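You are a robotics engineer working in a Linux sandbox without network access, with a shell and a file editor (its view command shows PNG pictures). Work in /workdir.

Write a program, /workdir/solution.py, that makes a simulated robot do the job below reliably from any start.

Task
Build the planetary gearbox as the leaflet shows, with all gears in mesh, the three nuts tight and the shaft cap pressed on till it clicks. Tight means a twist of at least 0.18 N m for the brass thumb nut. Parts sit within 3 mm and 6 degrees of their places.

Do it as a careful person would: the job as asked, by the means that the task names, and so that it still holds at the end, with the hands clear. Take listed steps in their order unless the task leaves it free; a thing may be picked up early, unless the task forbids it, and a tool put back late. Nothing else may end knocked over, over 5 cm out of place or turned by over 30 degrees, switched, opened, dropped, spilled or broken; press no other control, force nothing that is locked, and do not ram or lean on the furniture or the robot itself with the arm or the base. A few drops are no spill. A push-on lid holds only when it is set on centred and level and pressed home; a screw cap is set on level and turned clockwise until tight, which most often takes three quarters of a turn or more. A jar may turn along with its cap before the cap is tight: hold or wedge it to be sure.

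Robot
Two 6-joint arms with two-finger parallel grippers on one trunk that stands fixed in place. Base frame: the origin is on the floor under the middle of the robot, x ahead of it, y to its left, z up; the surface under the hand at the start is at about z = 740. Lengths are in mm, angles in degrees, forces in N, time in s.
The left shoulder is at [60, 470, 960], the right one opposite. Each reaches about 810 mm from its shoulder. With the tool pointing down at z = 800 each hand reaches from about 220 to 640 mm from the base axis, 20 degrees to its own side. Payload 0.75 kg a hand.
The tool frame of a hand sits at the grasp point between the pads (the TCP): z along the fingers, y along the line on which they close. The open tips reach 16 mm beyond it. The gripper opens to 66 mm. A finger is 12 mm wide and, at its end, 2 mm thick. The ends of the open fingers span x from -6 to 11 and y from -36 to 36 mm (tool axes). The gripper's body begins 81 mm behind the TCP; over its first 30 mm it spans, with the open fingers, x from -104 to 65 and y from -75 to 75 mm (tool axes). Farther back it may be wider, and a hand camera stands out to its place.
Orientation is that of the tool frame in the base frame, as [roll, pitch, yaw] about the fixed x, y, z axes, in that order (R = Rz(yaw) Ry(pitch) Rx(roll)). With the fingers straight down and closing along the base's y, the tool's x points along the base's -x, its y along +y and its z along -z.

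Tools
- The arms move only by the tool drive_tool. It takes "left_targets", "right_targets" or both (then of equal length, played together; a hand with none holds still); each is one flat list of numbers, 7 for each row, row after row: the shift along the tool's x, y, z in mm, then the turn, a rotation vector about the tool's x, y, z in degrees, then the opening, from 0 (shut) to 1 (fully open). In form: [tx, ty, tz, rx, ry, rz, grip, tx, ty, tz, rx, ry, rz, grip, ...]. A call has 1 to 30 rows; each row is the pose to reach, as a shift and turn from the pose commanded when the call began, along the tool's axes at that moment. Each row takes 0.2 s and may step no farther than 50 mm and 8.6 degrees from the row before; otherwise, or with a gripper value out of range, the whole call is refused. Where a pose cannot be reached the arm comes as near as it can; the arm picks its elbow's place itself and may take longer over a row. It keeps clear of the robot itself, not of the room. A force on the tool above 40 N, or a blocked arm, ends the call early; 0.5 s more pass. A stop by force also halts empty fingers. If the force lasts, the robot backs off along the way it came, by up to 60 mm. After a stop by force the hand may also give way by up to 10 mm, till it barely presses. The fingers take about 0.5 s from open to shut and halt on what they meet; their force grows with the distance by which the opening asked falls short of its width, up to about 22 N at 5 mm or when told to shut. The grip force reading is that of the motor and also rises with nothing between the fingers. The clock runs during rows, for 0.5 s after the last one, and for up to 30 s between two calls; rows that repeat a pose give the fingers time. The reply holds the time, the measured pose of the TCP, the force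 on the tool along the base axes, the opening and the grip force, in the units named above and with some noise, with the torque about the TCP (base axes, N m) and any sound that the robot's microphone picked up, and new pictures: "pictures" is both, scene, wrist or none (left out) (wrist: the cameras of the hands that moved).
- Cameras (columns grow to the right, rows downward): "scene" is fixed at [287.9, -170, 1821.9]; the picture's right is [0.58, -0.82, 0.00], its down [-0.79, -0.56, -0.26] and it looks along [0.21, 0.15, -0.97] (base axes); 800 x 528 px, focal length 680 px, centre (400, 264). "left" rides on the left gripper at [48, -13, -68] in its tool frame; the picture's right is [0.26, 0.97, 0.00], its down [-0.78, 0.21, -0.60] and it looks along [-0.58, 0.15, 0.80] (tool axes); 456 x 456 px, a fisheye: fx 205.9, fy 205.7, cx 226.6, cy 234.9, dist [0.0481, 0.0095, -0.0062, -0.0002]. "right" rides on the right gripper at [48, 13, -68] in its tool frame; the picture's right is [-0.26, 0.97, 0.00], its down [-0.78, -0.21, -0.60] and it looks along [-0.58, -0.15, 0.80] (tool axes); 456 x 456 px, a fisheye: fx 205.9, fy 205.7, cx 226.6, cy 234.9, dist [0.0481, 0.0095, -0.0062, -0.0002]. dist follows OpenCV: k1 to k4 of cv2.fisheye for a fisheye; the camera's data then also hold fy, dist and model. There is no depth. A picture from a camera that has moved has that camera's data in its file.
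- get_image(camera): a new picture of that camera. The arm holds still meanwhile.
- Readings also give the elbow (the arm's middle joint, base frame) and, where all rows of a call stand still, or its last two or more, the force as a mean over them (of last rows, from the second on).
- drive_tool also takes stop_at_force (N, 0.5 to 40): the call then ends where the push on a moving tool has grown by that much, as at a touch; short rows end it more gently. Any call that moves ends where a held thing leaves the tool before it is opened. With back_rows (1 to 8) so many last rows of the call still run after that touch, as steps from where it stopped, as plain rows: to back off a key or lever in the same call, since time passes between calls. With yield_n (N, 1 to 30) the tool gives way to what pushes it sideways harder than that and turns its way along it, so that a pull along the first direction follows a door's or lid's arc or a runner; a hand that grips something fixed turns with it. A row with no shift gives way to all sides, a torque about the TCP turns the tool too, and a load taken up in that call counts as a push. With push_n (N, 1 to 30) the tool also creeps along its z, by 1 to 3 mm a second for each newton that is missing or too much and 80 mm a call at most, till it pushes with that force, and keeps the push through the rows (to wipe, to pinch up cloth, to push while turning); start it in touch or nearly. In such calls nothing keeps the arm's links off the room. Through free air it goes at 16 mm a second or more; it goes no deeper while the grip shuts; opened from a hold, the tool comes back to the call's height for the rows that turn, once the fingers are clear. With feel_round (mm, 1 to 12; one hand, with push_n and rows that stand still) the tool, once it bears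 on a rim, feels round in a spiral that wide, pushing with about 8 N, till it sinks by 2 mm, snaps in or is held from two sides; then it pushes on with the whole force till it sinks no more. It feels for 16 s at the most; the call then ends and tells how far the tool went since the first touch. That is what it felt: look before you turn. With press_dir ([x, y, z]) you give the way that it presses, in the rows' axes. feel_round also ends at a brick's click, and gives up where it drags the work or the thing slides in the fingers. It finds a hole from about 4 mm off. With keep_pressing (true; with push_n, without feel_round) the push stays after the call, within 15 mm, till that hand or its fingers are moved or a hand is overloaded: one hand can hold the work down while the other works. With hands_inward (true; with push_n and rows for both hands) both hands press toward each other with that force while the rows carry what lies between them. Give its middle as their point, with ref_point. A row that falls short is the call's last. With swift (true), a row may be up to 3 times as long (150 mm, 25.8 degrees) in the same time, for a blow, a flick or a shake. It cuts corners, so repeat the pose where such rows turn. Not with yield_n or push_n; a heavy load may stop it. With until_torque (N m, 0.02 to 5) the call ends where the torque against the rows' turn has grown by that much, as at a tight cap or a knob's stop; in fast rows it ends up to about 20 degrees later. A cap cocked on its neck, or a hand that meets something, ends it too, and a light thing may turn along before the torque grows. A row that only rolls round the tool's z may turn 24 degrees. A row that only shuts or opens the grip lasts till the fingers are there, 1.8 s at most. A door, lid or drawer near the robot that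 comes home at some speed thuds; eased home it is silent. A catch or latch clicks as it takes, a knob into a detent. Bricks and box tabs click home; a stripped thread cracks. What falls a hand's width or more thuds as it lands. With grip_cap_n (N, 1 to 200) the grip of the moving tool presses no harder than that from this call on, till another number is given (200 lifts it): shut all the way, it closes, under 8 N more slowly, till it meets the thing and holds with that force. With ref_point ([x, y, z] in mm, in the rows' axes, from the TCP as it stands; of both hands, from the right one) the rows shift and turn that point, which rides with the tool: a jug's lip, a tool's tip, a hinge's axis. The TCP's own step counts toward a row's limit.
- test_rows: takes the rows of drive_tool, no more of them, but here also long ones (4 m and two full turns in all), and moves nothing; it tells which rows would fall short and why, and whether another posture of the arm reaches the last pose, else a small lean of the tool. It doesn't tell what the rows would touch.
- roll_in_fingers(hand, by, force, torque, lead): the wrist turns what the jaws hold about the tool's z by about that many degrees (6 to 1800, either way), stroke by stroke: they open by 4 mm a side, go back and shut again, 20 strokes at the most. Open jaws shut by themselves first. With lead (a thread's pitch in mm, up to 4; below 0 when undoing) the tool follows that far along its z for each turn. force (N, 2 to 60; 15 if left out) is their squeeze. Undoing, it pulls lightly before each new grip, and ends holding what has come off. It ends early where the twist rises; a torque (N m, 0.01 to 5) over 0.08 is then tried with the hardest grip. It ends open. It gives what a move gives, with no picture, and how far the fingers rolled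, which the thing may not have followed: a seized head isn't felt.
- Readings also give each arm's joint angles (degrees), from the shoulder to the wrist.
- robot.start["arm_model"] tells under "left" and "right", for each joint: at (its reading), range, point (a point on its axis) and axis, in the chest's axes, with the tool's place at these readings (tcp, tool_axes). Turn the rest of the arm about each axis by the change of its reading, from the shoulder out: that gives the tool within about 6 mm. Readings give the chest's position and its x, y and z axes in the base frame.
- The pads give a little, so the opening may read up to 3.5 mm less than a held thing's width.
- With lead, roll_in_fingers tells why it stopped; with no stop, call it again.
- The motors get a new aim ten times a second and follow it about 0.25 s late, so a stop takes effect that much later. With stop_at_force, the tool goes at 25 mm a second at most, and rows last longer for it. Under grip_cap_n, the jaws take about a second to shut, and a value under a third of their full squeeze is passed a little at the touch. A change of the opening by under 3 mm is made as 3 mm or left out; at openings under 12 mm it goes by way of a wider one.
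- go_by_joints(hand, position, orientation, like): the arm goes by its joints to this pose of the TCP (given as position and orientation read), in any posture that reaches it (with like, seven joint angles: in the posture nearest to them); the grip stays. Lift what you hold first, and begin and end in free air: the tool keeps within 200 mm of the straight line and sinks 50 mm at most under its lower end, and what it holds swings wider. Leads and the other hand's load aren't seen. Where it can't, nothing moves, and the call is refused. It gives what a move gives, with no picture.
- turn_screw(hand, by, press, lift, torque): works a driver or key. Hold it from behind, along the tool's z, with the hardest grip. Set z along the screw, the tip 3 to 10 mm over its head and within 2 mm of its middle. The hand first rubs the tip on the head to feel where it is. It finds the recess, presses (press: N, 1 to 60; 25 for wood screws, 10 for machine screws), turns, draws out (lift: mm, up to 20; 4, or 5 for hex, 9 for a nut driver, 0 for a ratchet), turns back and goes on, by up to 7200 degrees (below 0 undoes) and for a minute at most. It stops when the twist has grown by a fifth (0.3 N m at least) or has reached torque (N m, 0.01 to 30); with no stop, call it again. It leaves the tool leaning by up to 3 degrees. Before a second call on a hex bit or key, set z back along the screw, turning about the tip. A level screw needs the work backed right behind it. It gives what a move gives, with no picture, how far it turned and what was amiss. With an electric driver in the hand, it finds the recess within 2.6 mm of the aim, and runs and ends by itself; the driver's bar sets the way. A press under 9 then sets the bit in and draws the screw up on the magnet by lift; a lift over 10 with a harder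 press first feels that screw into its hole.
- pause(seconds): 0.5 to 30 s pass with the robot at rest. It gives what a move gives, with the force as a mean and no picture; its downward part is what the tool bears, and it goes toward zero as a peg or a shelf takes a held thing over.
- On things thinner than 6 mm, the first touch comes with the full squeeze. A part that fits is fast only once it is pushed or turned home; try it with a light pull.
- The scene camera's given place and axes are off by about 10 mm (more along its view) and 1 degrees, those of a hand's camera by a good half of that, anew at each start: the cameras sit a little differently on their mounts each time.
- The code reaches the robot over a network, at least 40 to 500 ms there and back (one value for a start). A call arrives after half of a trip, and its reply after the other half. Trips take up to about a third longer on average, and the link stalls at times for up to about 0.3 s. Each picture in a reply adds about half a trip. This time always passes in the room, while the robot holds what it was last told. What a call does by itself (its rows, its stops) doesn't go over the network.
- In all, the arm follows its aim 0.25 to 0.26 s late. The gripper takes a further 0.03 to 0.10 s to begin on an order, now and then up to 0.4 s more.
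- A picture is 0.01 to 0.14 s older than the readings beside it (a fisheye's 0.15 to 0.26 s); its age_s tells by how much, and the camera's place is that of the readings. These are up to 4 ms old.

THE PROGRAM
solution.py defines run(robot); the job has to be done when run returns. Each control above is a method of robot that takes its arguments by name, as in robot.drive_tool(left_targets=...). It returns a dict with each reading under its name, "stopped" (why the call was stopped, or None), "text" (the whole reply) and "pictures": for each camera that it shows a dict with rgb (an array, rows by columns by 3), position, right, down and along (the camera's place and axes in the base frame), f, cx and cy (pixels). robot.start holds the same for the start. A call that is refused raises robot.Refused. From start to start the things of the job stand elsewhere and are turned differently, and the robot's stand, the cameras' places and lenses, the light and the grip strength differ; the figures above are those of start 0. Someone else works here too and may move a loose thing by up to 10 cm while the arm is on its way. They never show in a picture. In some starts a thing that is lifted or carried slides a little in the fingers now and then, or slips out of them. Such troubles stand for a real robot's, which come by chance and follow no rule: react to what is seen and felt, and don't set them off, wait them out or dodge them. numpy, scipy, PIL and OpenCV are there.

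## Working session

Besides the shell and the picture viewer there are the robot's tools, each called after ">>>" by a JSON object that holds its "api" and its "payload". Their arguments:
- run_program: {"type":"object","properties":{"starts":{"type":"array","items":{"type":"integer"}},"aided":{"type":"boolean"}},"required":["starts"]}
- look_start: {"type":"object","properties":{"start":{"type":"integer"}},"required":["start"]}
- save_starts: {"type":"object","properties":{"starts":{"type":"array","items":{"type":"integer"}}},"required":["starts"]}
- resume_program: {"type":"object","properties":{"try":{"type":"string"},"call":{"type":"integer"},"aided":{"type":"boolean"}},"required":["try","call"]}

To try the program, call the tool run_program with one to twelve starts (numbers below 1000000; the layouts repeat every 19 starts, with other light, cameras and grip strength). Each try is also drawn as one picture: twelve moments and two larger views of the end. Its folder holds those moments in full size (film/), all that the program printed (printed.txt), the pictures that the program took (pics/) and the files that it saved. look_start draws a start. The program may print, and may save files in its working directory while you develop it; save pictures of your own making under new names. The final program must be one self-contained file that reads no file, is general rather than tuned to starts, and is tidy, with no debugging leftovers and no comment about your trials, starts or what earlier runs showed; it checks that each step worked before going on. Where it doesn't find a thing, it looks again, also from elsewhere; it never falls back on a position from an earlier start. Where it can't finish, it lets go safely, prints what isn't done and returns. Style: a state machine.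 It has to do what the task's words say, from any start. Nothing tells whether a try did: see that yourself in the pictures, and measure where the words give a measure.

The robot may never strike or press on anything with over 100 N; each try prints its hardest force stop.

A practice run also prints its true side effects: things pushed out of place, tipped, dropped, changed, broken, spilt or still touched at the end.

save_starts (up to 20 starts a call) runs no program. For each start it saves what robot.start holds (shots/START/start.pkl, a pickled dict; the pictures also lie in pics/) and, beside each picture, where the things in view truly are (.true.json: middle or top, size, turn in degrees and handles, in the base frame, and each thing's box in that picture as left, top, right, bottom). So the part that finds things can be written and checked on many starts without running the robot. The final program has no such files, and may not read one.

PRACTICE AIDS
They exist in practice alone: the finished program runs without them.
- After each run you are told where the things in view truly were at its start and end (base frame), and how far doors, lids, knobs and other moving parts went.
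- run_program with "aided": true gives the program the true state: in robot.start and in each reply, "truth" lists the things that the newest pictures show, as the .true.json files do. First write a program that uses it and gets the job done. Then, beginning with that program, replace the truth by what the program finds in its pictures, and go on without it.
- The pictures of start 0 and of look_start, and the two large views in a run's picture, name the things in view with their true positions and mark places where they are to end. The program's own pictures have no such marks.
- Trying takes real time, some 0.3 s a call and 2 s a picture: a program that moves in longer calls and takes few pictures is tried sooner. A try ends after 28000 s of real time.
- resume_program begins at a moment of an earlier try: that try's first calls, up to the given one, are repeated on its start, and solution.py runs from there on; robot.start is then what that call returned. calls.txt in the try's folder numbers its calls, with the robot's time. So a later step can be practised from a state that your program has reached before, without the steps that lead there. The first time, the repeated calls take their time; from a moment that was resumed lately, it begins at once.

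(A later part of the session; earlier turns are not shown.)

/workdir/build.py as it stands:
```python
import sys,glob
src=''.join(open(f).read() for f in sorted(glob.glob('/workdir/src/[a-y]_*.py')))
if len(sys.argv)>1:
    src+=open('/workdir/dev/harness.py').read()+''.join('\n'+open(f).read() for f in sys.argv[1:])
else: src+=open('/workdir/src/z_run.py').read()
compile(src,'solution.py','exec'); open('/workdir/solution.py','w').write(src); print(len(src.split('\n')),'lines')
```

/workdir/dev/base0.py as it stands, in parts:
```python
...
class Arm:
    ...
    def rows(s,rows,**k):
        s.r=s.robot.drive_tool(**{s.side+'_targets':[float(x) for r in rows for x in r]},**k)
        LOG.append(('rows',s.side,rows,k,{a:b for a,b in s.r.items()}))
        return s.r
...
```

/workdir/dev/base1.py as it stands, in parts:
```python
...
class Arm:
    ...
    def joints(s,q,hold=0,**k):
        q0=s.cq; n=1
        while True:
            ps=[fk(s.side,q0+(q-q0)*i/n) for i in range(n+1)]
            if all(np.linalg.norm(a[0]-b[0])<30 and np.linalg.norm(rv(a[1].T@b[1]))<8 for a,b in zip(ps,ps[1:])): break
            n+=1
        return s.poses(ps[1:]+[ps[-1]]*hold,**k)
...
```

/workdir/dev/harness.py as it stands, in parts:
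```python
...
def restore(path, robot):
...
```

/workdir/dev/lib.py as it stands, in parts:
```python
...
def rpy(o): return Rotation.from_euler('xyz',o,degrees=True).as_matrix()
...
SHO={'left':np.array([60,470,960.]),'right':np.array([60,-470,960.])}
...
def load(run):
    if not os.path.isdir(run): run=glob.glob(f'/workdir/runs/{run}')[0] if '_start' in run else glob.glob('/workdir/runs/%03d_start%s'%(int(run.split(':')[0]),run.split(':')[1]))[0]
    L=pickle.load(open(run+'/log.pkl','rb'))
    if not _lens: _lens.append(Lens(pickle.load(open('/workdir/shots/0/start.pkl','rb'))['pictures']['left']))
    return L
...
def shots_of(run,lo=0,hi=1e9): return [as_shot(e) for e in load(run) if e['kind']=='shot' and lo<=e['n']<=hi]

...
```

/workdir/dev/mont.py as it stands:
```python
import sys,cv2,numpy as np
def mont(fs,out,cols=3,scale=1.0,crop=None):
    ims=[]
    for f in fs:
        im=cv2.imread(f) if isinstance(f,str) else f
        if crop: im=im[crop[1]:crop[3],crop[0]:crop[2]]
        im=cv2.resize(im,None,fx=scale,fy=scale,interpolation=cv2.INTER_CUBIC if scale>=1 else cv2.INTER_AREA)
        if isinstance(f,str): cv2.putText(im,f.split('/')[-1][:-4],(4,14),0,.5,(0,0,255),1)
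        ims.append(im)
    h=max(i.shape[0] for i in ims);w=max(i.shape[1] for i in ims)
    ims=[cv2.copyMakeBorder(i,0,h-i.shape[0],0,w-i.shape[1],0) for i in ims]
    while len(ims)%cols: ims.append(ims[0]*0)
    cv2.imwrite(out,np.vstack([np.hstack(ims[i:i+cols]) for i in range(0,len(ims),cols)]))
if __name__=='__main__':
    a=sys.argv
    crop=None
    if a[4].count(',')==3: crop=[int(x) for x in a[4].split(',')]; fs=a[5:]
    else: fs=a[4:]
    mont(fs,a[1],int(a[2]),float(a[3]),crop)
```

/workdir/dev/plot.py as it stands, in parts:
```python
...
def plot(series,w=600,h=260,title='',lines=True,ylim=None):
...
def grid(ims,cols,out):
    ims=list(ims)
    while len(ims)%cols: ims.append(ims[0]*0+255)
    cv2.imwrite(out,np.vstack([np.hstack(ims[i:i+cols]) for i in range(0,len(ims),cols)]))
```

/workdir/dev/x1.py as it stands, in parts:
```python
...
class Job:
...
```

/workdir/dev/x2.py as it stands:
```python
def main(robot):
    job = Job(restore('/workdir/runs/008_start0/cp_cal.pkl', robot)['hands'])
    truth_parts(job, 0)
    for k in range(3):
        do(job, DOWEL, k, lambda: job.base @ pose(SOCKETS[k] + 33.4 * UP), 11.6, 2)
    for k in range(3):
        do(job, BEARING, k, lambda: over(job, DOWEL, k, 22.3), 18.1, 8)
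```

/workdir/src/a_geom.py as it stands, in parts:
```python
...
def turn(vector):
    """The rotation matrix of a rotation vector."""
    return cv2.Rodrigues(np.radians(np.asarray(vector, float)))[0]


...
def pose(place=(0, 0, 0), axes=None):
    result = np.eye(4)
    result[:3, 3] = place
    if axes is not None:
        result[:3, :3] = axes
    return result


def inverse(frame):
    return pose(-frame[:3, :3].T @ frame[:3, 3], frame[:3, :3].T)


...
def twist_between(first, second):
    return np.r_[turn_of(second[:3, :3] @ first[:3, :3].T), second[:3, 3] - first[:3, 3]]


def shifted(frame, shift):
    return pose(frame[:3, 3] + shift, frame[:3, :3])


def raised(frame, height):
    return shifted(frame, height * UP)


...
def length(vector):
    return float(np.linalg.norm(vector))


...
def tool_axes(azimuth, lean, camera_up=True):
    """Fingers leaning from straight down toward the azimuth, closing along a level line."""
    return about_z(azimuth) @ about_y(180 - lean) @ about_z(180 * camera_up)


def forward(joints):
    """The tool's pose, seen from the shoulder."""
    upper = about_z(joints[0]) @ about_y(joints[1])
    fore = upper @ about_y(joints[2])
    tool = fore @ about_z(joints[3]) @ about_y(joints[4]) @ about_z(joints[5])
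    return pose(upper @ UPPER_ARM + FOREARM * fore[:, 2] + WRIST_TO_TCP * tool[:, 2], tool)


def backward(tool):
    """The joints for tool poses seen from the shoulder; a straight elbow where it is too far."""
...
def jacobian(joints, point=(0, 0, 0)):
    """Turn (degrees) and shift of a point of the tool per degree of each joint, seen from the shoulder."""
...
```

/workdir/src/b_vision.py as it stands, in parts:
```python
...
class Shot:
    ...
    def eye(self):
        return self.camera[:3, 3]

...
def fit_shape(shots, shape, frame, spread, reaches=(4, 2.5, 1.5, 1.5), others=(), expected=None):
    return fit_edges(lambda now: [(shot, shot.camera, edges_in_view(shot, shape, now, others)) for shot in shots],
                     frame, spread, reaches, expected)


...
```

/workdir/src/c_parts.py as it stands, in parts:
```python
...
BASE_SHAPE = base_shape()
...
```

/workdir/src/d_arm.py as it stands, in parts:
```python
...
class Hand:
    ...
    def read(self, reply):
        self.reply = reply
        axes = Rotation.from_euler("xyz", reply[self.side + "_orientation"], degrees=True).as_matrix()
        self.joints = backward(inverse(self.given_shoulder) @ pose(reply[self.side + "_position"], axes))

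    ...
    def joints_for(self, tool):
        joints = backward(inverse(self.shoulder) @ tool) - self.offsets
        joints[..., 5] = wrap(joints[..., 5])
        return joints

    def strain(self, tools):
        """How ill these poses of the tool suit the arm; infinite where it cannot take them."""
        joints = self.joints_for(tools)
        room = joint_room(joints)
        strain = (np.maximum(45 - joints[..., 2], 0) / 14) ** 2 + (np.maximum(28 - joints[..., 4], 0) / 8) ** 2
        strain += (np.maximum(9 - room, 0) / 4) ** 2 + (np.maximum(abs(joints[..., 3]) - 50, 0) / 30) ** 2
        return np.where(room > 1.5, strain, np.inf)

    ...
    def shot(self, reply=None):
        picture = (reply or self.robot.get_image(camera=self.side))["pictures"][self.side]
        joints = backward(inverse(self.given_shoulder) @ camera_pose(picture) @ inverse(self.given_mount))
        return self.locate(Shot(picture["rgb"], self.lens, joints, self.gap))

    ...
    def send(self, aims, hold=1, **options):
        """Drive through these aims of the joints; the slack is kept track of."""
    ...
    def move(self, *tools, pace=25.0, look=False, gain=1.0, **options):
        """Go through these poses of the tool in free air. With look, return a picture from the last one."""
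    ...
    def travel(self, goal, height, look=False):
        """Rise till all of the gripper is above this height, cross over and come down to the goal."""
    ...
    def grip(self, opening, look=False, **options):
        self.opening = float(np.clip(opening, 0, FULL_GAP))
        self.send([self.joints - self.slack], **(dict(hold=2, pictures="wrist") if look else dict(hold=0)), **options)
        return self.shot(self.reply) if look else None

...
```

```bash
cd /workdir; python3 - <<'E'
p='src/d_arm.py'; s=open(p).read()
s=s.replace('''        return np.where(room > 1.5, strain, np.inf)''','''        strain += (np.maximum(125 - abs(joints[..., 5]), 0) / 60) ** 2
        return np.where(room > 1.5, strain, np.inf)''')
open(p,'w').write(s)
E
python3 build.py dev/x0.py dev/x1.py dev/x2.py
```

```text
1452 lines
```

>>> {"api": "resume_program", "payload": {"try": "008_start0", "call": 22, "aided": true}}

```text
start 0: the program ran to its end; ended at 377 s after 266 calls; force stops 0; side effects: none; picture: runs/015_start0/film.png
truly, at the start (base frame, mm): steel dowel middle [430.0, 150.0, 763.0], turned -90.0 degrees; planet gear middle [440.0, 395.0, 759.0], turned -90.0 degrees; steel dowel middle [488.0, 150.0, 763.0], turned -90.0 degrees; planet gear middle [445.0, 207.0, 755.0], turned -16.0 degrees; steel dowel middle [546.0, 150.0, 763.0], turned -90.0 degrees; planet gear middle [376.0, 145.0, 753.0], turned 53.0 degrees; blue bearing middle [510.0, 400.0, 757.0], turned -90.0 degrees; blue bearing middle [510.0, 340.0, 757.0], turned -90.0 degrees; blue bearing middle [510.0, 280.0, 757.0], turned -90.0 degrees; blue bearing middle [510.0, 220.0, 757.0], turned -90.0 degrees; sun gear middle [640.0, 210.0, 780.0], turned -90.0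 degrees; ring gear middle [645.0, 360.0, 760.0], turned 148.0 degrees; three-armed cover middle [601.0, -320.0, 761.0], turned -90.0 degrees; hand crank middle [686.0, -87.0, 765.0], turned 92.0 degrees; brass thumb nut middle [435.0, -140.0, 758.0], turned -90.0 degrees; brass thumb nut middle [435.0, -205.0, 758.0], turned -90.0 degrees
truly, at the end (base frame, mm): steel dowel middle [481.0, -44.0, 764.0], turned -133.0 degrees; planet gear middle [440.0, 395.0, 759.0], turned -90.0 degrees; steel dowel middle [507.0, 41.0, 775.0], turned -102.0 degrees; planet gear middle [445.0, 207.0, 755.0], turned -16.0 degrees; steel dowel middle [561.0, 10.0, 775.0], turned -83.0 degrees; planet gear middle [376.0, 145.0, 753.0], turned 53.0 degrees; blue bearing middle [510.0, 400.0, 757.0], turned -90.0 degrees; blue bearing middle [510.0, -21.0, 775.0], turned -146.0 degrees; blue bearing middle [506.0, 42.0, 790.0], turned -111.0 degrees; blue bearing middle [555.0, 35.0, 763.0], turned 131.0 degrees; sun gear middle [640.0, 210.0, 780.0], turned -90.0 degrees; ring gear middle [645.0, 360.0, 760.0], turned 148.0 degrees; three-armed cover middle [601.0, -320.0, 761.0], turned -90.0 degrees; hand crank middle [686.0, -87.0, 765.0], turned 92.0 degrees; brass thumb nut middle [435.0, -140.0, 758.0], turned -90.0 degrees; brass thumb nut middle [435.0, -205.0, 758.0], turned -90.0 degrees
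calls 288 real 220 cpu 7
```

```bash
cd /workdir; cut -c1-190 runs/015_start0/notes.txt | head -120
```

```text
  22 ===== dowel 0
  24 inspect dowel [ 20.31 141.03  19.52] tilt [0. 0.] yaw -0.0 0.52 30
  24 level dowel [ 20.33 140.85  18.78] tilt [0. 0.] yaw 0.0 0.50 29
  24 carry left 2.71 lean 33.0 az -55.0 -51.0 [ -30.   44.   85.  -33.   27. -120.] [ -42.   60.   49.   -5.   40. -161.] cpu 0.29
  26 near dowel [ 20.3  141.02  18.78] tilt [0. 0.] yaw 0.0 0.55 16
  32 at grasp [-0.01 -0.73  0.07  1.69 -0.68  2.04] 4
  33 gripped G [ 20.3 140.1   5.3] F [-6.   2.1  1.7] gap 6.9  []
  35 held dowel [ 15.68 144.8   49.53] tilt [0.59 1.04] yaw -0.1 0.89 8
  35    in hand [ 0.04 -0.93  0.22 -0.84  0.77 -0.51]
  36 held dowel [22.27 17.66 76.38] tilt [ 0.14 -0.29] yaw 4.0 1.00 9
  36    in hand [ 0.04 -0.93  0.22 -0.99  0.82 -0.52]
  36 base [ 0.    0.   -0.14 -1.05  0.64 -0.86] 0.66 137
  38 held dowel [36.34 -0.94 53.68] tilt [-0.75 -0.22] yaw 4.5 1.00 10
  38    in hand [ 0.04 -0.93  0.22 -1.23  0.34 -0.52]
  38 base [-0.04 -0.08 -0.16 -1.35  1.1  -1.24] 0.7 106
  38 checkpoint dowe0_hover
  38    rise 21.6 miss [-1.81  2.27] [ 0.66  0.07 -0.65] owed 0.0 F [ 1. -2.  3.]
  39    rise 13.8 miss [ 0.27 -1.17] [-0.63  0.06 -0.05] owed 0.0 F [ 2. -1.  2.]
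  40    rise 13.0 miss [ 0.91 -0.27] [-0.06 -0.3  -0.62] owed 0.0 F [ 3. -2.  2.]
  41    rise 11.3 miss [ 1.27 -0.67] [-0.24 -0.19 -0.34] owed 0.0 F [-6.  5.  2.]
  42    rise 12.6 miss [-0.45  0.91] [ 0.2   0.2  -0.52] owed 1.3 F [ 2. -2.  1.]
  43    rise 9.7 miss [ 1.56 -0.92] [-0.25 -0.2  -0.45] owed 0.0 F [ 1. -3.  2.]
  44    rise 10.4 miss [-0.91  0.27] [ 0.13  0.48 -0.51] owed 0.7 F [-0.  1.  2.]
  45    rise 9.6 miss [1.43 0.79] [ 0.39 -0.28 -0.74] owed 0.0 F [-3.  3.  1.]
  46    rise 9.3 miss [-0.47 -0.94] [-0.17  0.37 -0.64] owed 0.0 F [-3.  2.  2.]
  47    rise 5.8 miss [ 0.9  -0.06] [-0.02 -0.04 -0.7 ] owed 0.0 F [-3.  2.  2.]
  48    rise 5.7 miss [-0.19  0.84] [ 0.22  0.35 -0.44] owed 2.9 F [-1.  2.  3.]
  49    rise 2.1 miss [0.27 0.5 ] [ 0.03  0.46 -0.27] owed 2.3 F [-5.  4.  2.]
  50    rise 1.6 miss [0.08 0.59] [ 0.03  0.45 -0.37] owed 2.2 F [-0.  1.  2.]
  50 lowered to 1.6 steps 12
  51 held dowel [34.46 -0.01 33.38] tilt [-0.05 -0.6 ] yaw 4.1 0.64 7
  51    in hand [ 0.04 -0.93  0.22 -1.06 -0.08 -0.52]
  51 base [-0.14 -0.04 -0.25 -1.44  1.12 -1.2 ] 0.72 108
  52 TRUE steel dowel [36.   0.  37.5] tilt 1 yaw -86.0
  55 base [-0.01  0.02 -0.3  -0.8   0.77 -1.03] 0.72 232
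  56 base [ 0.07 -0.03 -0.01 -1.26  0.58 -0.52] 0.69 254
  56 result dowel [34.37  0.25 31.92] tilt [ 0.17 -0.07] yaw 4.1 0.47 27
  57 TRUE steel dowel [36.   0.  33.5] tilt 0 yaw -86.0
  57 checkpoint dowe0
  57 ===== dowel 1
  60 inspect dowel [-39.06 139.62  20.7 ] tilt [0. 0.] yaw 0.0 0.60 35
  60 level dowel [-38.98 139.58  20.32] tilt [0. 0.] yaw 0.0 0.64 37
  60 carry left 2.64 lean 33.0 az -5.0 -16.89 [-46.  39.  96.  55.  29. 101.] [-51.  49.  71.  35.  36. 128.] cpu 0.33
  62 near dowel [-38.83 138.61  20.32] tilt [0. 0.] yaw 0.0 0.69 20
  64 at grasp [-0.03 -0.2  -0.11 -0.19 -0.41  0.07] 1
  65 gripped G [-37.3 138.9   6.1] F [-3.2  3.1  1.2] gap 6.5  []
  67 held dowel [-38.59 140.7   66.97] tilt [-0.11 -0.18] yaw 0.3 0.88 7
  67    in hand [ 0.2  -0.34 -0.34 -0.77  0.2   0.22]
  68 held dowel [-45.83  36.5   72.77] tilt [0.16 0.06] yaw -12.7 0.71 5
  68    in hand [ 0.2  -0.34 -0.34 -0.42  0.95  0.23]
  68 base [ 0.22 -0.02 -0.11 -1.64 -0.59 -0.49] 0.86 315
  68 seated dowel [33.07 -0.19 31.95] tilt [ 0.31 -0.06] yaw 4.0 1.00 29
  70 held dowel [-18.75  29.58  52.59] tilt [ 0.11 -0.37] yaw -12.1 0.71 5
  70    in hand [ 0.2  -0.34 -0.34 -0.46  1.16  0.23]
  70 base [ 0.33 -0.19 -0.18 -0.7  -0.82  0.24] 0.73 231
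  70 checkpoint dowe1_hover
  70    rise 19.0 miss [-0.39  0.76] [ 0.21  0.16 -0.08] owed 0.0 F [-4.  5.  2.]
  71    rise 15.7 miss [-1.03  2.07] [ 0.48  0.37 -0.  ] owed 1.7 F [-2.  4.  1.]
  72    rise 14.3 miss [0.42 0.34] [ 0.09 -0.13 -0.28] owed 2.3 F [-2.  2.  1.]
  73    rise 13.1 miss [-0.38 -2.02] [-0.43  0.15 -0.46] owed 2.2 F [-2.  2.  2.]
  74    rise 13.3 miss [-1.43  0.42] [ 0.12  0.38 -0.22] owed 2.4 F [-1.  1.  2.]
  75    rise 11.5 miss [ 1.55 -0.46] [ 0.11 -0.49 -0.67] owed 0.6 F [-3.  3.  1.]
  76    rise 11.7 miss [-0.13 -0.66] [-0.34  0.15 -0.12] owed 0.9 F [-3.  4.  2.]
  77    rise 10.5 miss [-0.42  0.73] [ 0.22  0.21 -0.42] owed 0.8 F [-3.  4.  1.]
  78    rise 9.8 miss [-0.04 -1.31] [-0.28  0.08 -0.57] owed 0.1 F [-3.  4.  0.]
  79    rise 9.9 miss [-0.34  0.25] [-0.    0.1  -0.32] owed 0.2 F [-3.  4.  2.]
  80    rise 9.9 miss [-0.24  0.35] [-0.    0.1  -0.32] owed 1.4 F [-6.  8.  3.]
  81    rise 9.9 miss [-0.34  0.45] [-0.    0.1  -0.32] owed 2.6 F [-6.  8.  5.]
  82    rise 8.1 miss [ 0.88 -1.1 ] [-0.36 -0.32 -0.69] owed 0.8 F [-5.  7.  2.]
  83    rise 6.3 miss [-0.04 -1.08] [-0.49  0.03 -0.77] owed 2.0 F [-5.  5.  4.]
  84    rise 2.2 miss [-0.04 -1.05] [-0.39  0.08 -0.85] owed 0.9 F [-5.  6.  3.]
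  85    rise 1.5 miss [ 0.2  -0.87] [-0.08 -0.26 -1.17] owed 0.8 F [-5.  6.  3.]
  85 lowered to 1.5 steps 15
  86 held dowel [-20.1   30.84  35.15] tilt [ 0.4 -0. ] yaw -11.1 0.88 7
  86    in hand [ 0.2  -0.34 -0.34 -1.73  0.6   0.22]
  86 base [ 0.27 -0.   -0.   -1.7  -0.8  -0.44] 0.73 236
  87 TRUE steel dowel [-18.   31.   36.5] tilt 1 yaw -100.0
  90 base [ 0.25  0.02 -0.08 -1.18 -0.23 -0.26] 0.84 319
  91 base [ 0.15  0.04 -0.16 -1.04 -1.23 -0.05] 0.88 372
  91 result dowel [-18.7   30.67  32.58] tilt [ 0.21 -0.14] yaw -12.3 0.74 43
  92 TRUE steel dowel [-18.   31.   33.5] tilt 0 yaw -101.0
  92 checkpoint dowe1
  92 ===== dowel 2
  94 inspect dowel [-96.65 138.92  19.81] tilt [0. 0.] yaw 0.0 0.55 32
  94 level dowel [-96.65 138.86  18.99] tilt [-0.  0.] yaw 0.0 0.62 36
  94 carry left 3.24 lean 28.0 az -10.0 -33.97 [-49.  34. 105.  48.  26. 107.] [-51.  60.  48.  14.  48. 162.] cpu 0.28
  96 near dowel [-96.72 138.98  18.99] tilt [-0.  0.] yaw 0.0 0.76 22
 102 at grasp [-0.27  0.4  -0.73  1.15  0.06  0.72] 4
 103 gripped G [-96.  138.8   4.8] F [-0.3  1.6  3. ] gap 6.7  []
 105 held dowel [-97.86 139.36  65.04] tilt [-0.31 -0.23] yaw 0.4 0.71 5
 105    in hand [-0.61  0.73 -0.07 -0.67  0.16  0.18]
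 106 held dowel [-42.72 -21.02  74.44] tilt [0.29 0.07] yaw -24.8 0.62 5
 106    in hand [-0.61  0.73 -0.07 -0.74  0.24  0.18]
 106 base [ 0.14  0.11 -0.18 -0.51 -0.59 -0.46] 0.81 285
 106 seated dowel [-18.13  31.32  32.18] tilt [ 0.19 -0.08] yaw -12.4 0.00 0
 106 seated dowel [34.04 -1.01 31.89] tilt [0.23 0.07] yaw 3.9 1.00 29
 108 held dowel [-16.66 -31.57  51.52] tilt [-0.08 -0.23] yaw -24.5 0.75 6
 108    in hand [-0.61  0.73 -0.07 -1.04  1.24  0.17]
 108 base [ 0.03  0.   -0.27 -0.68 -0.04 -0.92] 0.78 224
 108 checkpoint dowe2_hover
 108    rise 19.4 miss [-2.26  0.48] [0.02 0.16 0.17] owed 0.0 F [ 3. -3.  2.]
 109    rise 16.9 miss [-1.83  0.36] [0.08 0.11 0.09] owed 2.5 F [ 2. -2.  2.]
 110    rise 12.0 miss [-0.11 -1.87] [-0.38 -0.3  -0.05] owed 0.7 F [-1.  1.  2.]
 111    rise 10.0 miss [ 0.94 -0.96] [-0.32 -0.38 -0.21] owed 0.0 F [-1.  2.  1.]
 112    rise 7.4 miss [ 0.91 -1.36] [-0.66 -0.22  0.  ] owed 0.0 F [-7.  8.  1.]
 113    rise 6.9 miss [ 0.19 -0.64] [-0.47 -0.01 -0.21] owed 2.5 F [-6.  8.  3.]
 114    rise 7.0 miss [-0.96  0.03] [-0.16  0.21 -0.59] owed 5.6 F [-6.  8.  5.]
 114 lowered to 7.0 steps 6
 115 held dowel [-17.86 -31.09  39.44] tilt [ 0.17 -0.27] yaw -23.8 0.88 7
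 115    in hand [-0.61  0.73 -0.07 -0.84  1.54  0.16]
 115 base [-0.   -0.08 -0.25 -0.96 -0.26 -0.86] 0.8 226
 116 TRUE steel dowel [-17.  -32.   43.5] tilt 3 yaw -117.0
 117    rise 9.4 miss [ 2.31 -1.52] [ 0.04 -0.89 -0.02] owed 0.0 F [ 7. -9. -3.]
 118    rise 7.8 miss [ 0.23 -0.33] [0.23 0.19 0.8 ] owed 1.4 F [  9. -10.  -2.]
 119    rise 8.2 miss [-0.17  0.21] [0.36 0.34 0.79] owed 4.8 F [ 7. -8. -3.]
 119 lowered to 8.2 steps 2
 120 held dowel [-18.82 -31.65  40.09] tilt [-0.35 -0.37] yaw -25.1 0.88 7
 120    in hand [-0.61  0.73 -0.07 -0.75  0.84  0.17]
 120 base [ 0.01 -0.03 -0.26 -0.74 -0.06 -1.17] 0.79 221
 121 TRUE steel dowel [-18.  -33.   44.5] tilt 0 yaw -118.0
```

```bash
cd /workdir/dev; cat > dyn.py <<'E'
from lib import *
from plot import *
def track(run,side,lo=0,hi=1e9):
    cmd=None; out=[]
    for e in load(run):
        if e['kind']!='call' or side+'_position' not in e['r']: continue
        r=e['r']; T=pose(np.array(r[side+'_position'])-SHO[side],rpy(r[side+'_orientation'])); q=backward(T)
        tg=e['k'].get(side+'_targets')
        if cmd is None or r['stopped'] or e['n']<=lo: cmd=forward(q-np.array([0,1.35,.45,0,.2,0]))
        elif tg is not None: cmd=cmd@pose(tg[-7:-4],turn(tg[-4:-1]))
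        if lo<=e['n']<=hi: out.append((e['n'],q,backward(cmd),T,cmd,r))
    return out
if __name__=='__main__':
    D=track(sys.argv[1],'left',int(sys.argv[2]),int(sys.argv[3]))
    for a,b in zip(D,D[1:]):
        tw=twist_between(a[4],b[4])
        print(b[0],'cmd %.1fmm %.2fd'%(length(tw[3:]),length(tw[:3])),' | '.join('%5.2f %5.2f %5.2f'%(b[2][j]-a[2][j],b[1][j]-a[1][j],b[1][j]-b[2][j]) for j in range(6)))
E
python3 dyn.py 15:0 36 50; python3 dyn.py 15:0 68 85
```

```text
37 cmd 25.5mm 0.55d -0.37  0.00  0.38 |  7.05  6.91  1.21 | -11.83 -10.62  1.66 |  1.06  0.77 -0.29 |  4.36  3.91 -0.25 | -1.82 -0.72  1.11
38 cmd 15.2mm 0.85d -0.39 -0.34  0.42 |  1.03  0.84  1.02 |  0.67  0.07  1.05 | -0.72 -0.55 -0.12 | -1.51 -1.75 -0.49 | -0.27 -0.77  0.60
39 cmd 5.9mm 1.47d -0.01 -0.09  0.34 |  0.12  0.35  1.25 |  0.53  0.45  0.97 |  0.60  0.88  0.15 | -0.01  0.07 -0.41 |  0.84  0.29  0.05
40 cmd 1.7mm 1.30d -0.00  0.01  0.36 |  0.06 -0.02  1.18 | -0.00  0.28  1.25 | -0.65 -0.50  0.31 | -0.32 -0.41 -0.49 | -0.72 -0.41  0.36
41 cmd 1.3mm 1.06d -0.00 -0.01  0.35 |  0.04  0.06  1.20 | -0.00  0.19  1.45 |  0.43  0.01 -0.11 | -0.29 -0.18 -0.39 |  0.68  0.35  0.03
42 cmd 1.2mm 0.68d -0.00 -0.02  0.33 |  0.07  0.05  1.17 | -0.00 -0.13  1.32 |  0.03 -0.05 -0.19 | -0.47 -0.53 -0.46 | -0.57 -0.12  0.49
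43 cmd 2.3mm 0.57d -0.00 -0.01  0.32 |  0.06 -0.01  1.10 |  0.00  0.37  1.69 |  0.19  0.11 -0.27 |  0.49  0.24 -0.70 | -0.17 -0.01  0.65
44 cmd 2.5mm 0.79d -0.00  0.01  0.33 |  0.09  0.06  1.07 | -0.00  0.02  1.71 |  0.02  0.07 -0.22 | -0.88 -0.85 -0.67 | -0.06  0.07  0.78
45 cmd 2.0mm 0.70d  0.00  0.01  0.34 |  0.00 -0.01  1.06 |  0.00  0.07  1.78 | -0.41 -0.67 -0.48 |  0.52  0.35 -0.84 | -0.08 -0.08  0.79
46 cmd 2.6mm 1.01d  0.00 -0.02  0.31 |  0.01 -0.00  1.04 | -0.00  0.06  1.84 |  0.88  1.03 -0.33 | -0.48 -0.22 -0.58 |  0.01 -0.26  0.52
47 cmd 3.2mm 0.67d -0.00 -0.03  0.28 |  0.31  0.39  1.13 | -0.01 -0.15  1.70 | -0.59 -0.44 -0.19 | -0.32 -0.02 -0.28 | -0.10  0.07  0.69
48 cmd 3.0mm 0.67d  0.00  0.02  0.30 |  0.32  0.08  0.89 | -0.01  0.02  1.73 |  0.00 -0.24 -0.43 | -0.41 -0.51 -0.37 |  0.68  0.52  0.53
49 cmd 3.0mm 0.19d  0.03 -0.04  0.23 |  0.34  0.25  0.80 | -0.17  0.20  2.10 | -0.03  0.09 -0.32 |  0.00 -0.39 -0.77 |  0.00  0.20  0.73
50 cmd 1.2mm 0.49d  0.00 -0.01  0.22 |  0.04  0.11  0.86 | -0.00 -0.11  1.99 |  0.48  0.09 -0.71 | -0.03 -0.00 -0.75 | -0.73 -0.16  1.29
69 cmd 31.6mm 0.98d  2.03  1.95 -0.08 |  5.20  5.26  1.40 | -8.62 -7.61  1.47 | -2.61 -2.07  0.54 |  2.16  2.05  0.09 |  4.02  3.42 -0.60
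70 cmd 11.7mm 1.24d -0.71 -0.35  0.28 |  1.03  1.13  1.50 | -0.06 -0.34  1.19 |  1.28  1.18  0.44 | -1.68 -1.39  0.38 | -1.63 -1.32 -0.30
71 cmd 5.0mm 0.30d -0.00 -0.02  0.26 |  0.50  0.43  1.43 | -0.01 -0.04  1.17 |  0.23  0.45  0.66 | -0.18 -0.66 -0.10 | -0.16 -0.54 -0.68
72 cmd 3.5mm 0.91d -0.04 -0.00  0.30 |  0.11  0.06  1.38 |  0.00 -0.08  1.09 |  0.03 -0.45  0.18 |  0.83  0.65 -0.29 | -0.06  0.26 -0.36
73 cmd 1.4mm 0.36d  0.00 -0.00  0.30 |  0.17  0.09  1.30 | -0.08  0.15  1.31 |  0.61  0.92  0.49 |  0.00  0.18 -0.11 | -0.59 -0.65 -0.41
74 cmd 2.8mm 0.68d -0.10  0.03  0.42 |  0.04  0.11  1.37 |  0.00 -0.12  1.20 | -0.01 -0.03  0.47 | -0.65 -0.65 -0.10 | -0.22 -0.00 -0.20
75 cmd 2.4mm 0.95d  0.00 -0.02  0.40 |  0.00 -0.01  1.36 | -0.22  0.05  1.47 | -1.16 -1.05  0.58 |  0.89  0.51 -0.48 |  0.93  0.31 -0.82
76 cmd 2.5mm 1.13d  0.05 -0.04  0.31 |  0.08  0.09  1.37 | -0.00 -0.03  1.44 |  0.77  0.93  0.74 | -0.72 -0.16  0.08 |  0.23 -0.00 -1.05
77 cmd 1.4mm 0.76d -0.01 -0.01  0.31 |  0.14  0.17  1.41 | -0.00  0.02  1.47 | -0.01  0.17  0.91 | -0.24 -0.51 -0.20 | -0.79 -0.74 -1.00
78 cmd 1.6mm 0.57d -0.07  0.00  0.38 | -0.00  0.02  1.43 |  0.00  0.00  1.47 |  0.24  0.10  0.78 |  0.58  0.51 -0.27 | -0.15  0.03 -0.82
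79 cmd 2.1mm 0.56d -0.04  0.02  0.44 |  0.05  0.07  1.45 | -0.00 -0.12  1.35 | -0.02 -0.27  0.52 | -0.58 -0.31 -0.00 | -0.06  0.32 -0.44
80 cmd 1.2mm 0.12d -0.00 -0.02  0.43 |  0.11  0.00  1.34 | -0.00 -0.01  1.35 | -0.05  0.00  0.57 |  0.00  0.01  0.01 |  0.03 -0.02 -0.48
81 cmd 1.2mm 0.17d -0.00  0.00  0.43 |  0.11  0.03  1.26 | -0.00 -0.05  1.29 | -0.00 -0.02  0.56 |  0.00  0.02  0.03 |  0.09  0.03 -0.55
82 cmd 1.4mm 0.48d -0.03 -0.03  0.43 |  0.00  0.15  1.41 | -0.06 -0.13  1.22 | -0.10 -0.26  0.40 |  0.53  0.61  0.10 | -0.00 -0.02 -0.56
83 cmd 2.9mm 0.58d -0.00 -0.07  0.36 |  0.36  0.31  1.36 | -0.01 -0.10  1.13 |  0.71  0.80  0.50 | -0.77 -0.14  0.73 | -0.84 -0.71 -0.43
84 cmd 3.1mm 0.24d -0.00 -0.00  0.36 |  0.34  0.41  1.43 | -0.03  0.10  1.26 |  0.13  0.44  0.80 | -0.38 -0.51  0.60 | -0.42 -0.62 -0.63
85 cmd 0.8mm 0.22d -0.00  0.08  0.44 |  0.06  0.08  1.44 |  0.01 -0.12  1.13 | -0.01 -0.57  0.24 | -0.20  0.02  0.82 | -0.20  0.06 -0.38
```

```bash
cd /workdir; cat > dev/x2.py <<'E'
def main(robot):
    job = Job(restore('/workdir/runs/008_start0/cp_cal.pkl', robot)['hands'])
    hand = job.hands[0]
    hand.opening = 30
    goal = pose((0, 10, 45), tool_axes(-70, 37))
    hand.travel(raised(goal, 30), 80, look=True)
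    hand.move(raised(goal, 10), look=True)
    hand.move(goal, look=True)
    def step(d):
        hand.send([hand.joints - hand.slack + np.array(d, float)], hold=2, pictures='wrist')
        hand.shot(hand.reply)
    for k in range(6):
        hand.grip(34 if k % 2 == 0 else 30, look=True)
    for j, size, n in ((0, .1, 6), (1, .25, 8), (2, .2, 7), (3, .25, 4), (4, .2, 4), (5, .3, 4)):
        for sign in (-1, 1) if j != 1 else (-1, 1):
            for _ in range(n):
                step(np.eye(6)[j] * size * sign)
E
python3 build.py dev/x0.py dev/x1.py dev/x2.py
```

```text
1462 lines
```

>>> {"api": "resume_program", "payload": {"try": "008_start0", "call": 22}}

```text
start 0: the program ran to its end; ended at 156 s after 75 calls; force stops 0; side effects: none; picture: runs/016_start0/film.png
truly, at the start (base frame, mm): steel dowel middle [430.0, 150.0, 763.0], turned -90.0 degrees; planet gear middle [440.0, 395.0, 759.0], turned -90.0 degrees; steel dowel middle [488.0, 150.0, 763.0], turned -90.0 degrees; planet gear middle [445.0, 207.0, 755.0], turned -16.0 degrees; steel dowel middle [546.0, 150.0, 763.0], turned -90.0 degrees; planet gear middle [376.0, 145.0, 753.0], turned 53.0 degrees; blue bearing middle [510.0, 400.0, 757.0], turned -90.0 degrees; blue bearing middle [510.0, 340.0, 757.0], turned -90.0 degrees; blue bearing middle [510.0, 280.0, 757.0], turned -90.0 degrees; blue bearing middle [510.0, 220.0, 757.0], turned -90.0 degrees; sun gear middle [640.0, 210.0, 780.0], turned -90.0 degrees; ring gear middle [645.0, 360.0, 760.0], turned 148.0 degrees; three-armed cover middle [601.0, -320.0, 761.0], turned -90.0 degrees; hand crank middle [686.0, -87.0, 765.0], turned 92.0 degrees; brass thumb nut middle [435.0, -140.0, 758.0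], turned -90.0 degrees; brass thumb nut middle [435.0, -205.0, 758.0], turned -90.0 degrees
truly, at the end (base frame, mm): steel dowel middle [430.0, 150.0, 763.0], turned -90.0 degrees; planet gear middle [440.0, 395.0, 759.0], turned -90.0 degrees; steel dowel middle [488.0, 150.0, 763.0], turned -90.0 degrees; planet gear middle [445.0, 207.0, 755.0], turned -16.0 degrees; steel dowel middle [546.0, 150.0, 763.0], turned -90.0 degrees; planet gear middle [376.0, 145.0, 753.0], turned 53.0 degrees; blue bearing middle [510.0, 400.0, 757.0], turned -90.0 degrees; blue bearing middle [510.0, 340.0, 757.0], turned -90.0 degrees; blue bearing middle [510.0, 280.0, 757.0], turned -90.0 degrees; blue bearing middle [510.0, 220.0, 757.0], turned -90.0 degrees; sun gear middle [640.0, 210.0, 780.0], turned -90.0 degrees; ring gear middle [645.0, 360.0, 760.0], turned 148.0 degrees; three-armed cover middle [601.0, -320.0, 761.0], turned -90.0 degrees; hand crank middle [686.0, -87.0, 765.0], turned 92.0 degrees; brass thumb nut middle [435.0, -140.0, 758.0], turned -90.0 degrees; brass thumb nut middle [435.0, -205.0, 758.0], turned -90.0 degrees
calls 97 real 62 cpu 3
```

```bash
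cd /workdir/dev; cat > t2.py <<'E'
from dyn import *
D={d[0]:d for d in track('16:0','left',25)}; S=shots_of('16:0',25)
H=pickle.load(open('/workdir/runs/016_start0/log.pkl','rb'))
ref=None; rows=[]
for s in S:
    f=fit_shape([s],BASE_SHAPE,np.eye(4),(3,3,3,9,9,9),(8,5,3,2,1.5,1.5))
    tool=inverse(f.frame)@s.tool   # by vision
    d=D[s.n]
    if ref is None: ref=inverse(tool),d[3],s.tool,tool
    vis=backward(ref[1]@ref[0]@tool)
    rows.append(np.r_[d[2],d[1],vis,d[5]['left_joint angles'],twist_between(tool,s.tool),d[5]['left_force']])
R=np.array(rows); print(np.sqrt(np.diag(np.linalg.inv(f.information)))*.3)
print('reading - vision std',R[:,-9:-3].std(0))
JA=R[:,18:25]; print(JA[:3])
ims=[plot([R[:,j]-R[0,j],R[:,6+j]-R[0,6+j],R[:,12+j]-R[0,12+j],(JA[:,(0,1,3,4,5,6)[j]]-JA[0,(0,1,3,4,5,6)[j]])*np.sign(np.corrcoef(JA[:,(0,1,3,4,5,6)[j]],R[:,6+j])[0,1])],750,300,'q%d cmd blue, read red, vision green, jointreading orange'%(j+1)) for j in range(6)]
ims+=[plot([R[:,-6+k] for k in range(3)],750,300,'read-vision xyz'),plot([R[:,-3+k] for k in range(3)],750,300,'force')]
grid(ims,2,'../v/a.png')
E
python3 t2.py
```

```text
[0.05 0.06 0.05 0.04 0.04 0.05]
reading - vision std [0.12 0.1  0.11 0.23 0.22 0.15]
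[[ 39.5  54.    0.   61.3  28.7  38.8 123.3]
 [ 39.6  54.    0.   61.4  28.7  38.3 123.3]
 [ 39.6  54.    0.   61.3  28.7  38.6 123.3]]
```

View /workdir/v/a.png

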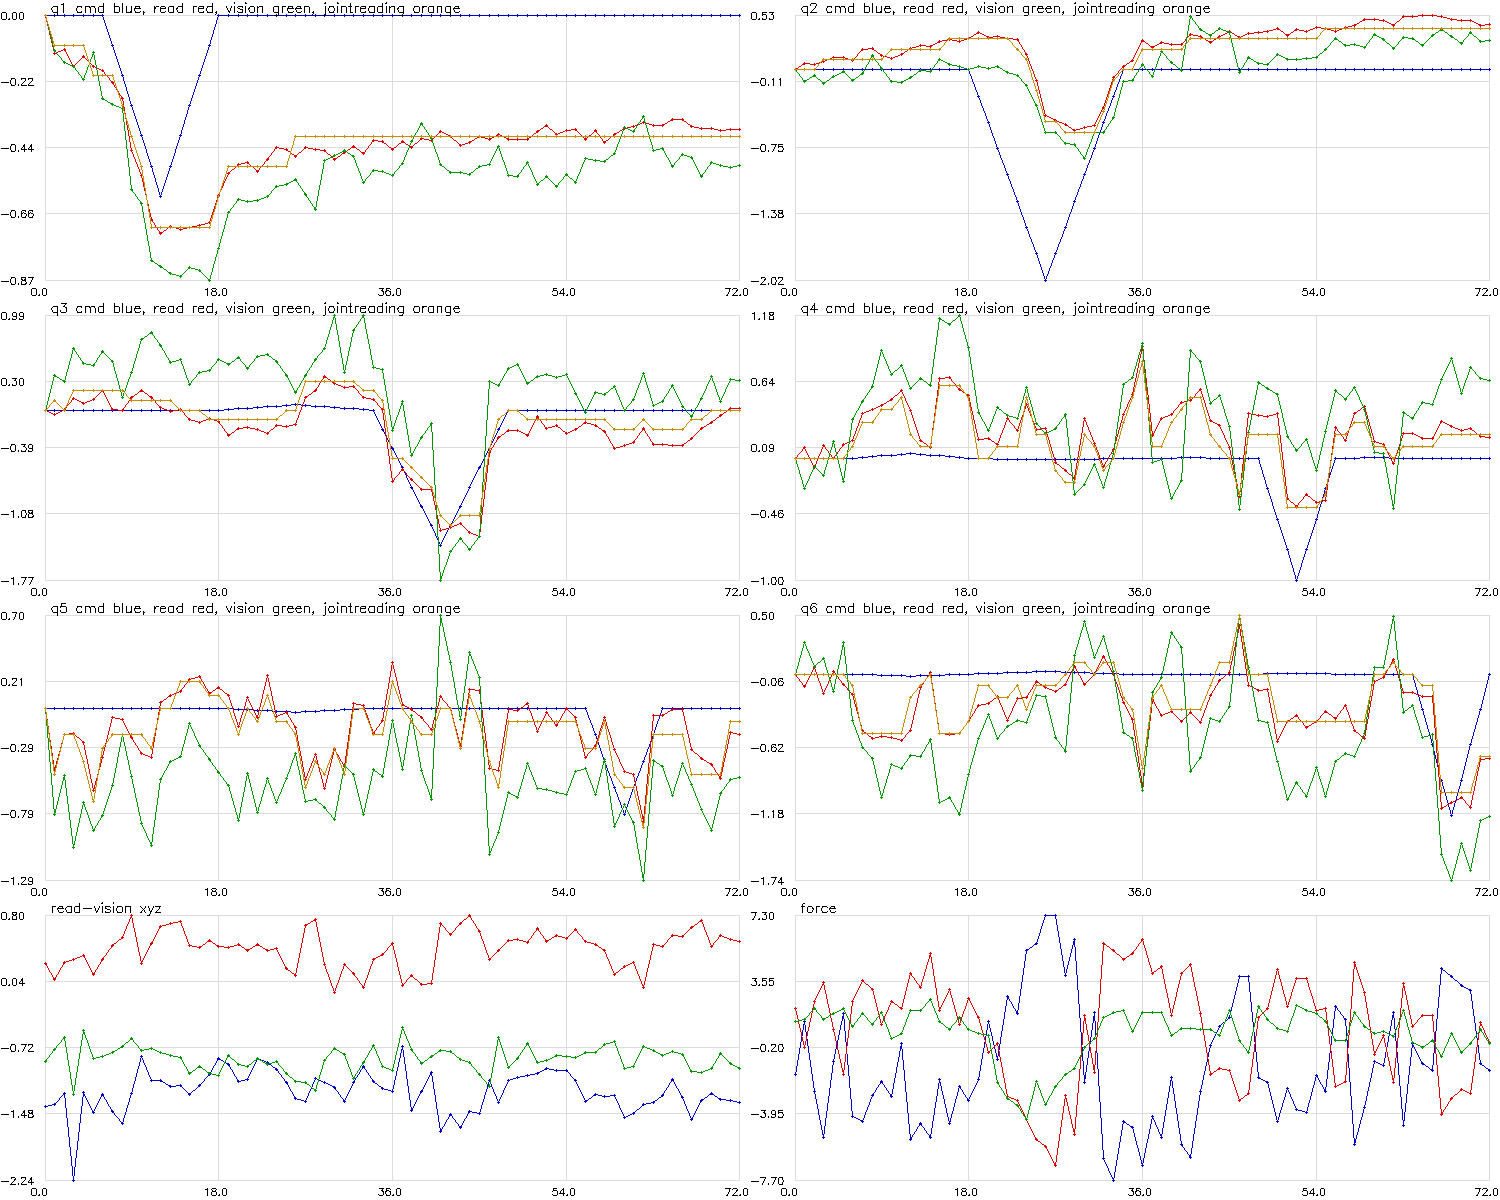

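```bash
cd /workdir; cat > dev/x2.py <<'E'
def main(robot):
    job = Job(restore('/workdir/runs/008_start0/cp_cal.pkl', robot)['hands'])
    hand = job.hands[0]
    hand.opening = 30
    goal = pose((0, 10, 75), tool_axes(-70, 37))
    hand.travel(raised(goal, 30), 80)
    hand.move(raised(goal, 10))
    hand.move(goal)
    def step(d):
        hand.send([hand.joints - hand.slack + np.array(d, float)], hold=0)
    for j, size, n in ((1, .05, 24), (0, .04, 24), (2, -.07, 24), (3, .1, 24), (4, .1, 24), (5, .1, 24)):
        for _ in range(n):
            step(np.eye(6)[j] * size)
    for d in ((0, 0, -.4), (.4, 0, 0)):
        for _ in range(24):
            step(hand.joints_for(shifted(hand.tool, np.array(d))) - hand.joints)
E
python3 build.py dev/x0.py dev/x1.py dev/x2.py; cat > dev/t2.py <<'E'
from dyn import *
D=track(sys.argv[1],'left',25)
C=np.array([d[2] for d in D]); Q=np.array([d[1] for d in D]); F=np.array([d[5]['left_force'] for d in D])
tau=np.array([jacobian(d[1])[:3].T@np.array(d[5]['left_ft_torque'])+np.degrees(jacobian(d[1])[3:].T)@np.array(d[5]['left_force'])/1000 for d in D])
K=np.array([1.4,4.3,2.8,.45,1.7,.15])
ims=[plot([C[:,j]-C[0,j],Q[:,j]-Q[0,j],-tau[:,j]/K[j]],750,300,'q%d cmd blue, read red, -tau/K green'%(j+1)) for j in range(6)]
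P=np.array([d[3][:3,3] for d in D]); PC=np.array([d[4][:3,3] for d in D])
ims+=[plot([(P-PC-P[0]+PC[0])[:,k] for k in range(3)],750,300,'read-cmd xyz'),plot([F[:,k] for k in range(3)],750,300,'force')]
grid(ims,2,'../v/a.png')
E
```

```text
1461 lines
```

>>> {"api": "resume_program", "payload": {"try": "008_start0", "call": 22}}

```text
start 0: the program ran to its end; ended at 219 s after 195 calls; force stops 0; side effects: none; picture: runs/017_start0/film.png
truly, at the start (base frame, mm): steel dowel middle [430.0, 150.0, 763.0], turned -90.0 degrees; planet gear middle [440.0, 395.0, 759.0], turned -90.0 degrees; steel dowel middle [488.0, 150.0, 763.0], turned -90.0 degrees; planet gear middle [445.0, 207.0, 755.0], turned -16.0 degrees; steel dowel middle [546.0, 150.0, 763.0], turned -90.0 degrees; planet gear middle [376.0, 145.0, 753.0], turned 53.0 degrees; blue bearing middle [510.0, 400.0, 757.0], turned -90.0 degrees; blue bearing middle [510.0, 340.0, 757.0], turned -90.0 degrees; blue bearing middle [510.0, 280.0, 757.0], turned -90.0 degrees; blue bearing middle [510.0, 220.0, 757.0], turned -90.0 degrees; sun gear middle [640.0, 210.0, 780.0], turned -90.0 degrees; ring gear middle [645.0, 360.0, 760.0], turned 148.0 degrees; three-armed cover middle [601.0, -320.0, 761.0], turned -90.0 degrees; hand crank middle [686.0, -87.0, 765.0], turned 92.0 degrees; brass thumb nut middle [435.0, -140.0, 758.0], turned -90.0 degrees; brass thumb nut middle [435.0, -205.0, 758.0], turned -90.0 degrees
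truly, at the end (base frame, mm): steel dowel middle [430.0, 150.0, 763.0], turned -90.0 degrees; planet gear middle [440.0, 395.0, 759.0], turned -90.0 degrees; steel dowel middle [488.0, 150.0, 763.0], turned -90.0 degrees; planet gear middle [445.0, 207.0, 755.0], turned -16.0 degrees; steel dowel middle [546.0, 150.0, 763.0], turned -90.0 degrees; planet gear middle [376.0, 145.0, 753.0], turned 53.0 degrees; blue bearing middle [510.0, 400.0, 757.0], turned -90.0 degrees; blue bearing middle [510.0, 340.0, 757.0], turned -90.0 degrees; blue bearing middle [510.0, 280.0, 757.0], turned -90.0 degrees; blue bearing middle [510.0, 220.0, 757.0], turned -90.0 degrees; sun gear middle [640.0, 210.0, 780.0], turned -90.0 degrees; ring gear middle [645.0, 360.0, 760.0], turned 148.0 degrees; three-armed cover middle [601.0, -320.0, 761.0], turned -90.0 degrees; hand crank middle [686.0, -87.0, 765.0], turned 92.0 degrees; brass thumb nut middle [435.0, -140.0, 758.0], turned -90.0 degrees; brass thumb nut middle [435.0, -205.0, 758.0], turned -90.0 degrees
calls 217 real 65 cpu 1
```

```bash
cd /workdir/dev; python3 t2.py 17:0
```

```text
(no output)
```

View /workdir/v/a.png

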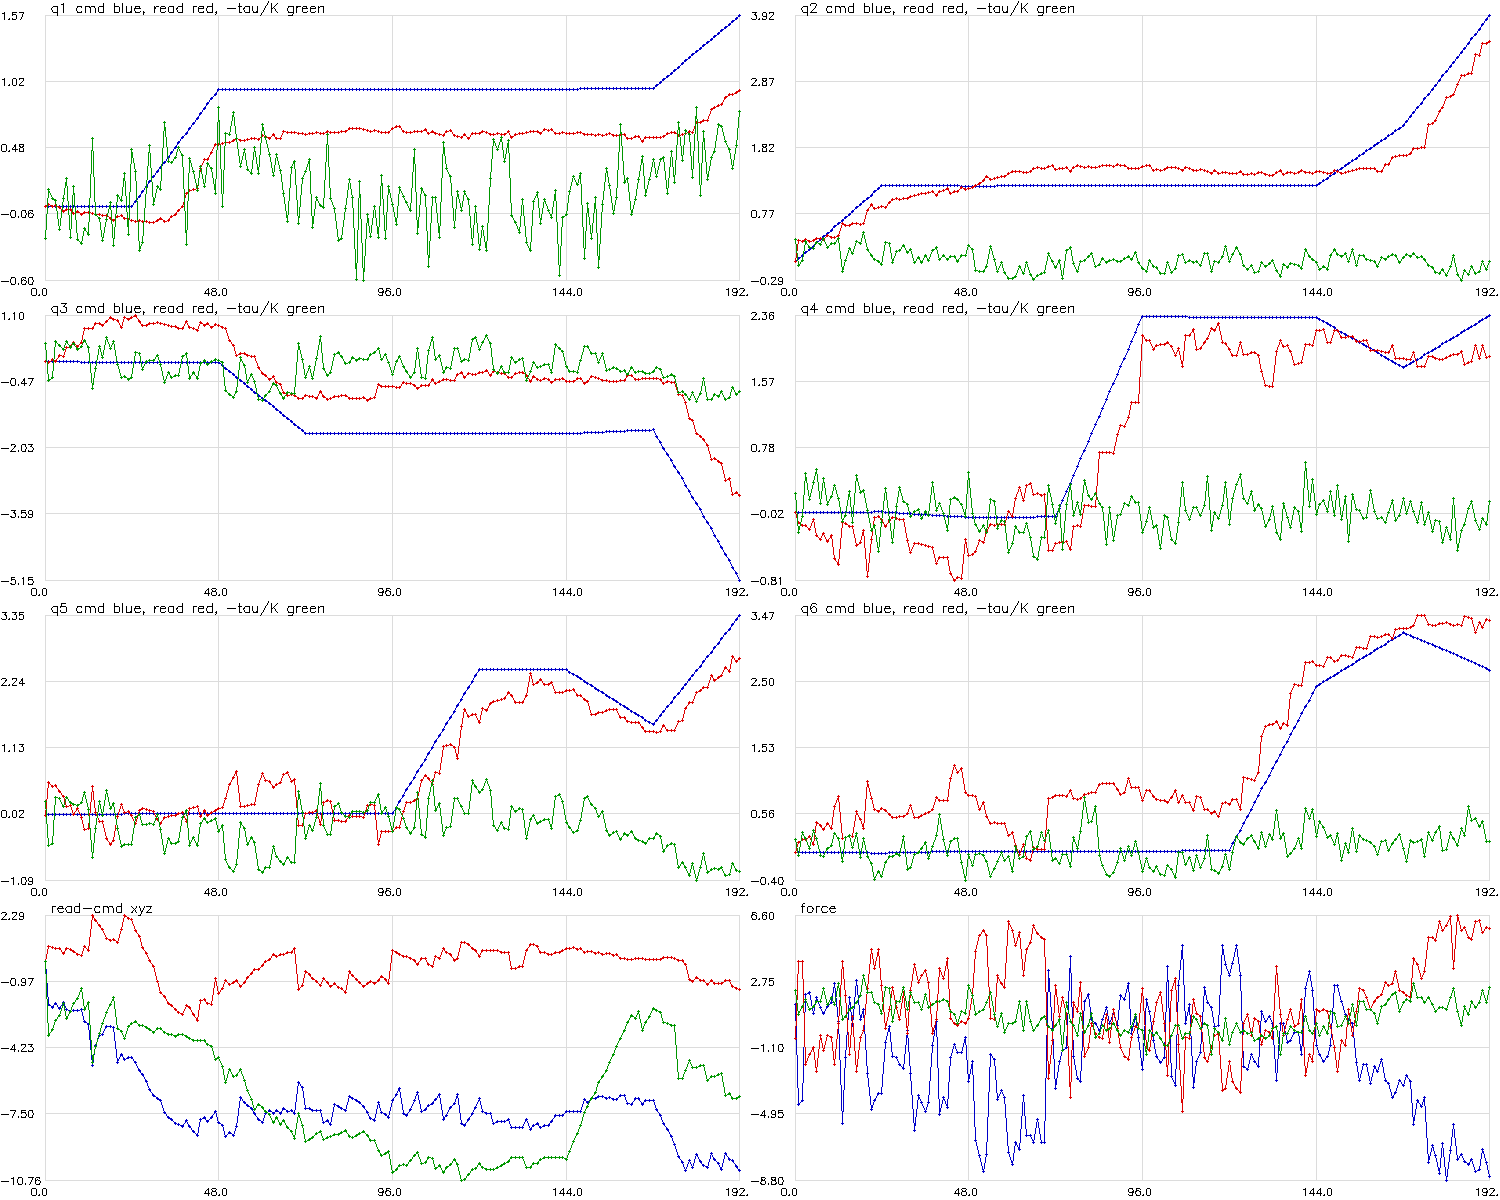

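```bash
cd /workdir/dev; cat > t3.py <<'E'
from dyn import *
D=track(sys.argv[1],'left',25)
ims=[]
for lo,hi in eval(sys.argv[2]):
    d=D[lo:hi+1]
    M=np.array([twist_between(d[0][3],x[3]) for x in d]); C=np.array([twist_between(d[0][4],x[4]) for x in d])
    ims+=[plot([M[:,k] for k in range(3)]+[C[:,k] for k in range(3)],500,300,'turn %d'%lo),plot([M[:,3+k] for k in range(3)]+[C[:,3+k] for k in range(3)],500,300,'shift'),plot([np.array([x[5]['left_force'][k] for x in d]) for k in range(3)],500,300,'force')]
    print(np.diff([x[5]['t'] for x in d]).round(1))
grid(ims,3,'../v/a.png')
E
python3 t3.py 17:0 "((0,24),(24,48),(120,144),(144,192))"
```

```text
[0.8 0.8 0.8 0.8 0.8 0.8 0.9 0.8 0.8 0.8 0.8 0.8 0.8 0.8 0.8 0.9 0.8 0.8 0.8 0.8 0.8 0.8 0.8 0.9]
[0.8 0.8 0.8 1.  0.8 0.8 0.8 0.8 0.8 0.8 0.8 0.9 0.8 0.8 0.8 0.8 0.8 0.8 0.8 0.8 0.9 0.8 0.9 0.8]
[0.9 0.8 0.8 0.8 0.8 0.8 0.8 0.8 0.9 0.8 0.8 0.8 1.  0.8 0.8 0.8 0.9 0.9 0.8 0.8 0.8 0.8 0.8 0.8]
[0.8 0.8 0.8 0.8 1.  0.8 0.8 0.8 0.8 0.8 0.8 0.8 0.9 0.7 0.9 0.8 0.8 0.8 0.8 0.8 1.  0.9 0.8 0.8 0.8 0.8 0.8 0.8 0.8 0.9 0.8 0.8 0.8 0.8 0.8 0.8 0.8 0.9 0.8 0.8 0.8 0.8 0.8 0.8 0.8 0.8 0.9 0.8]
```

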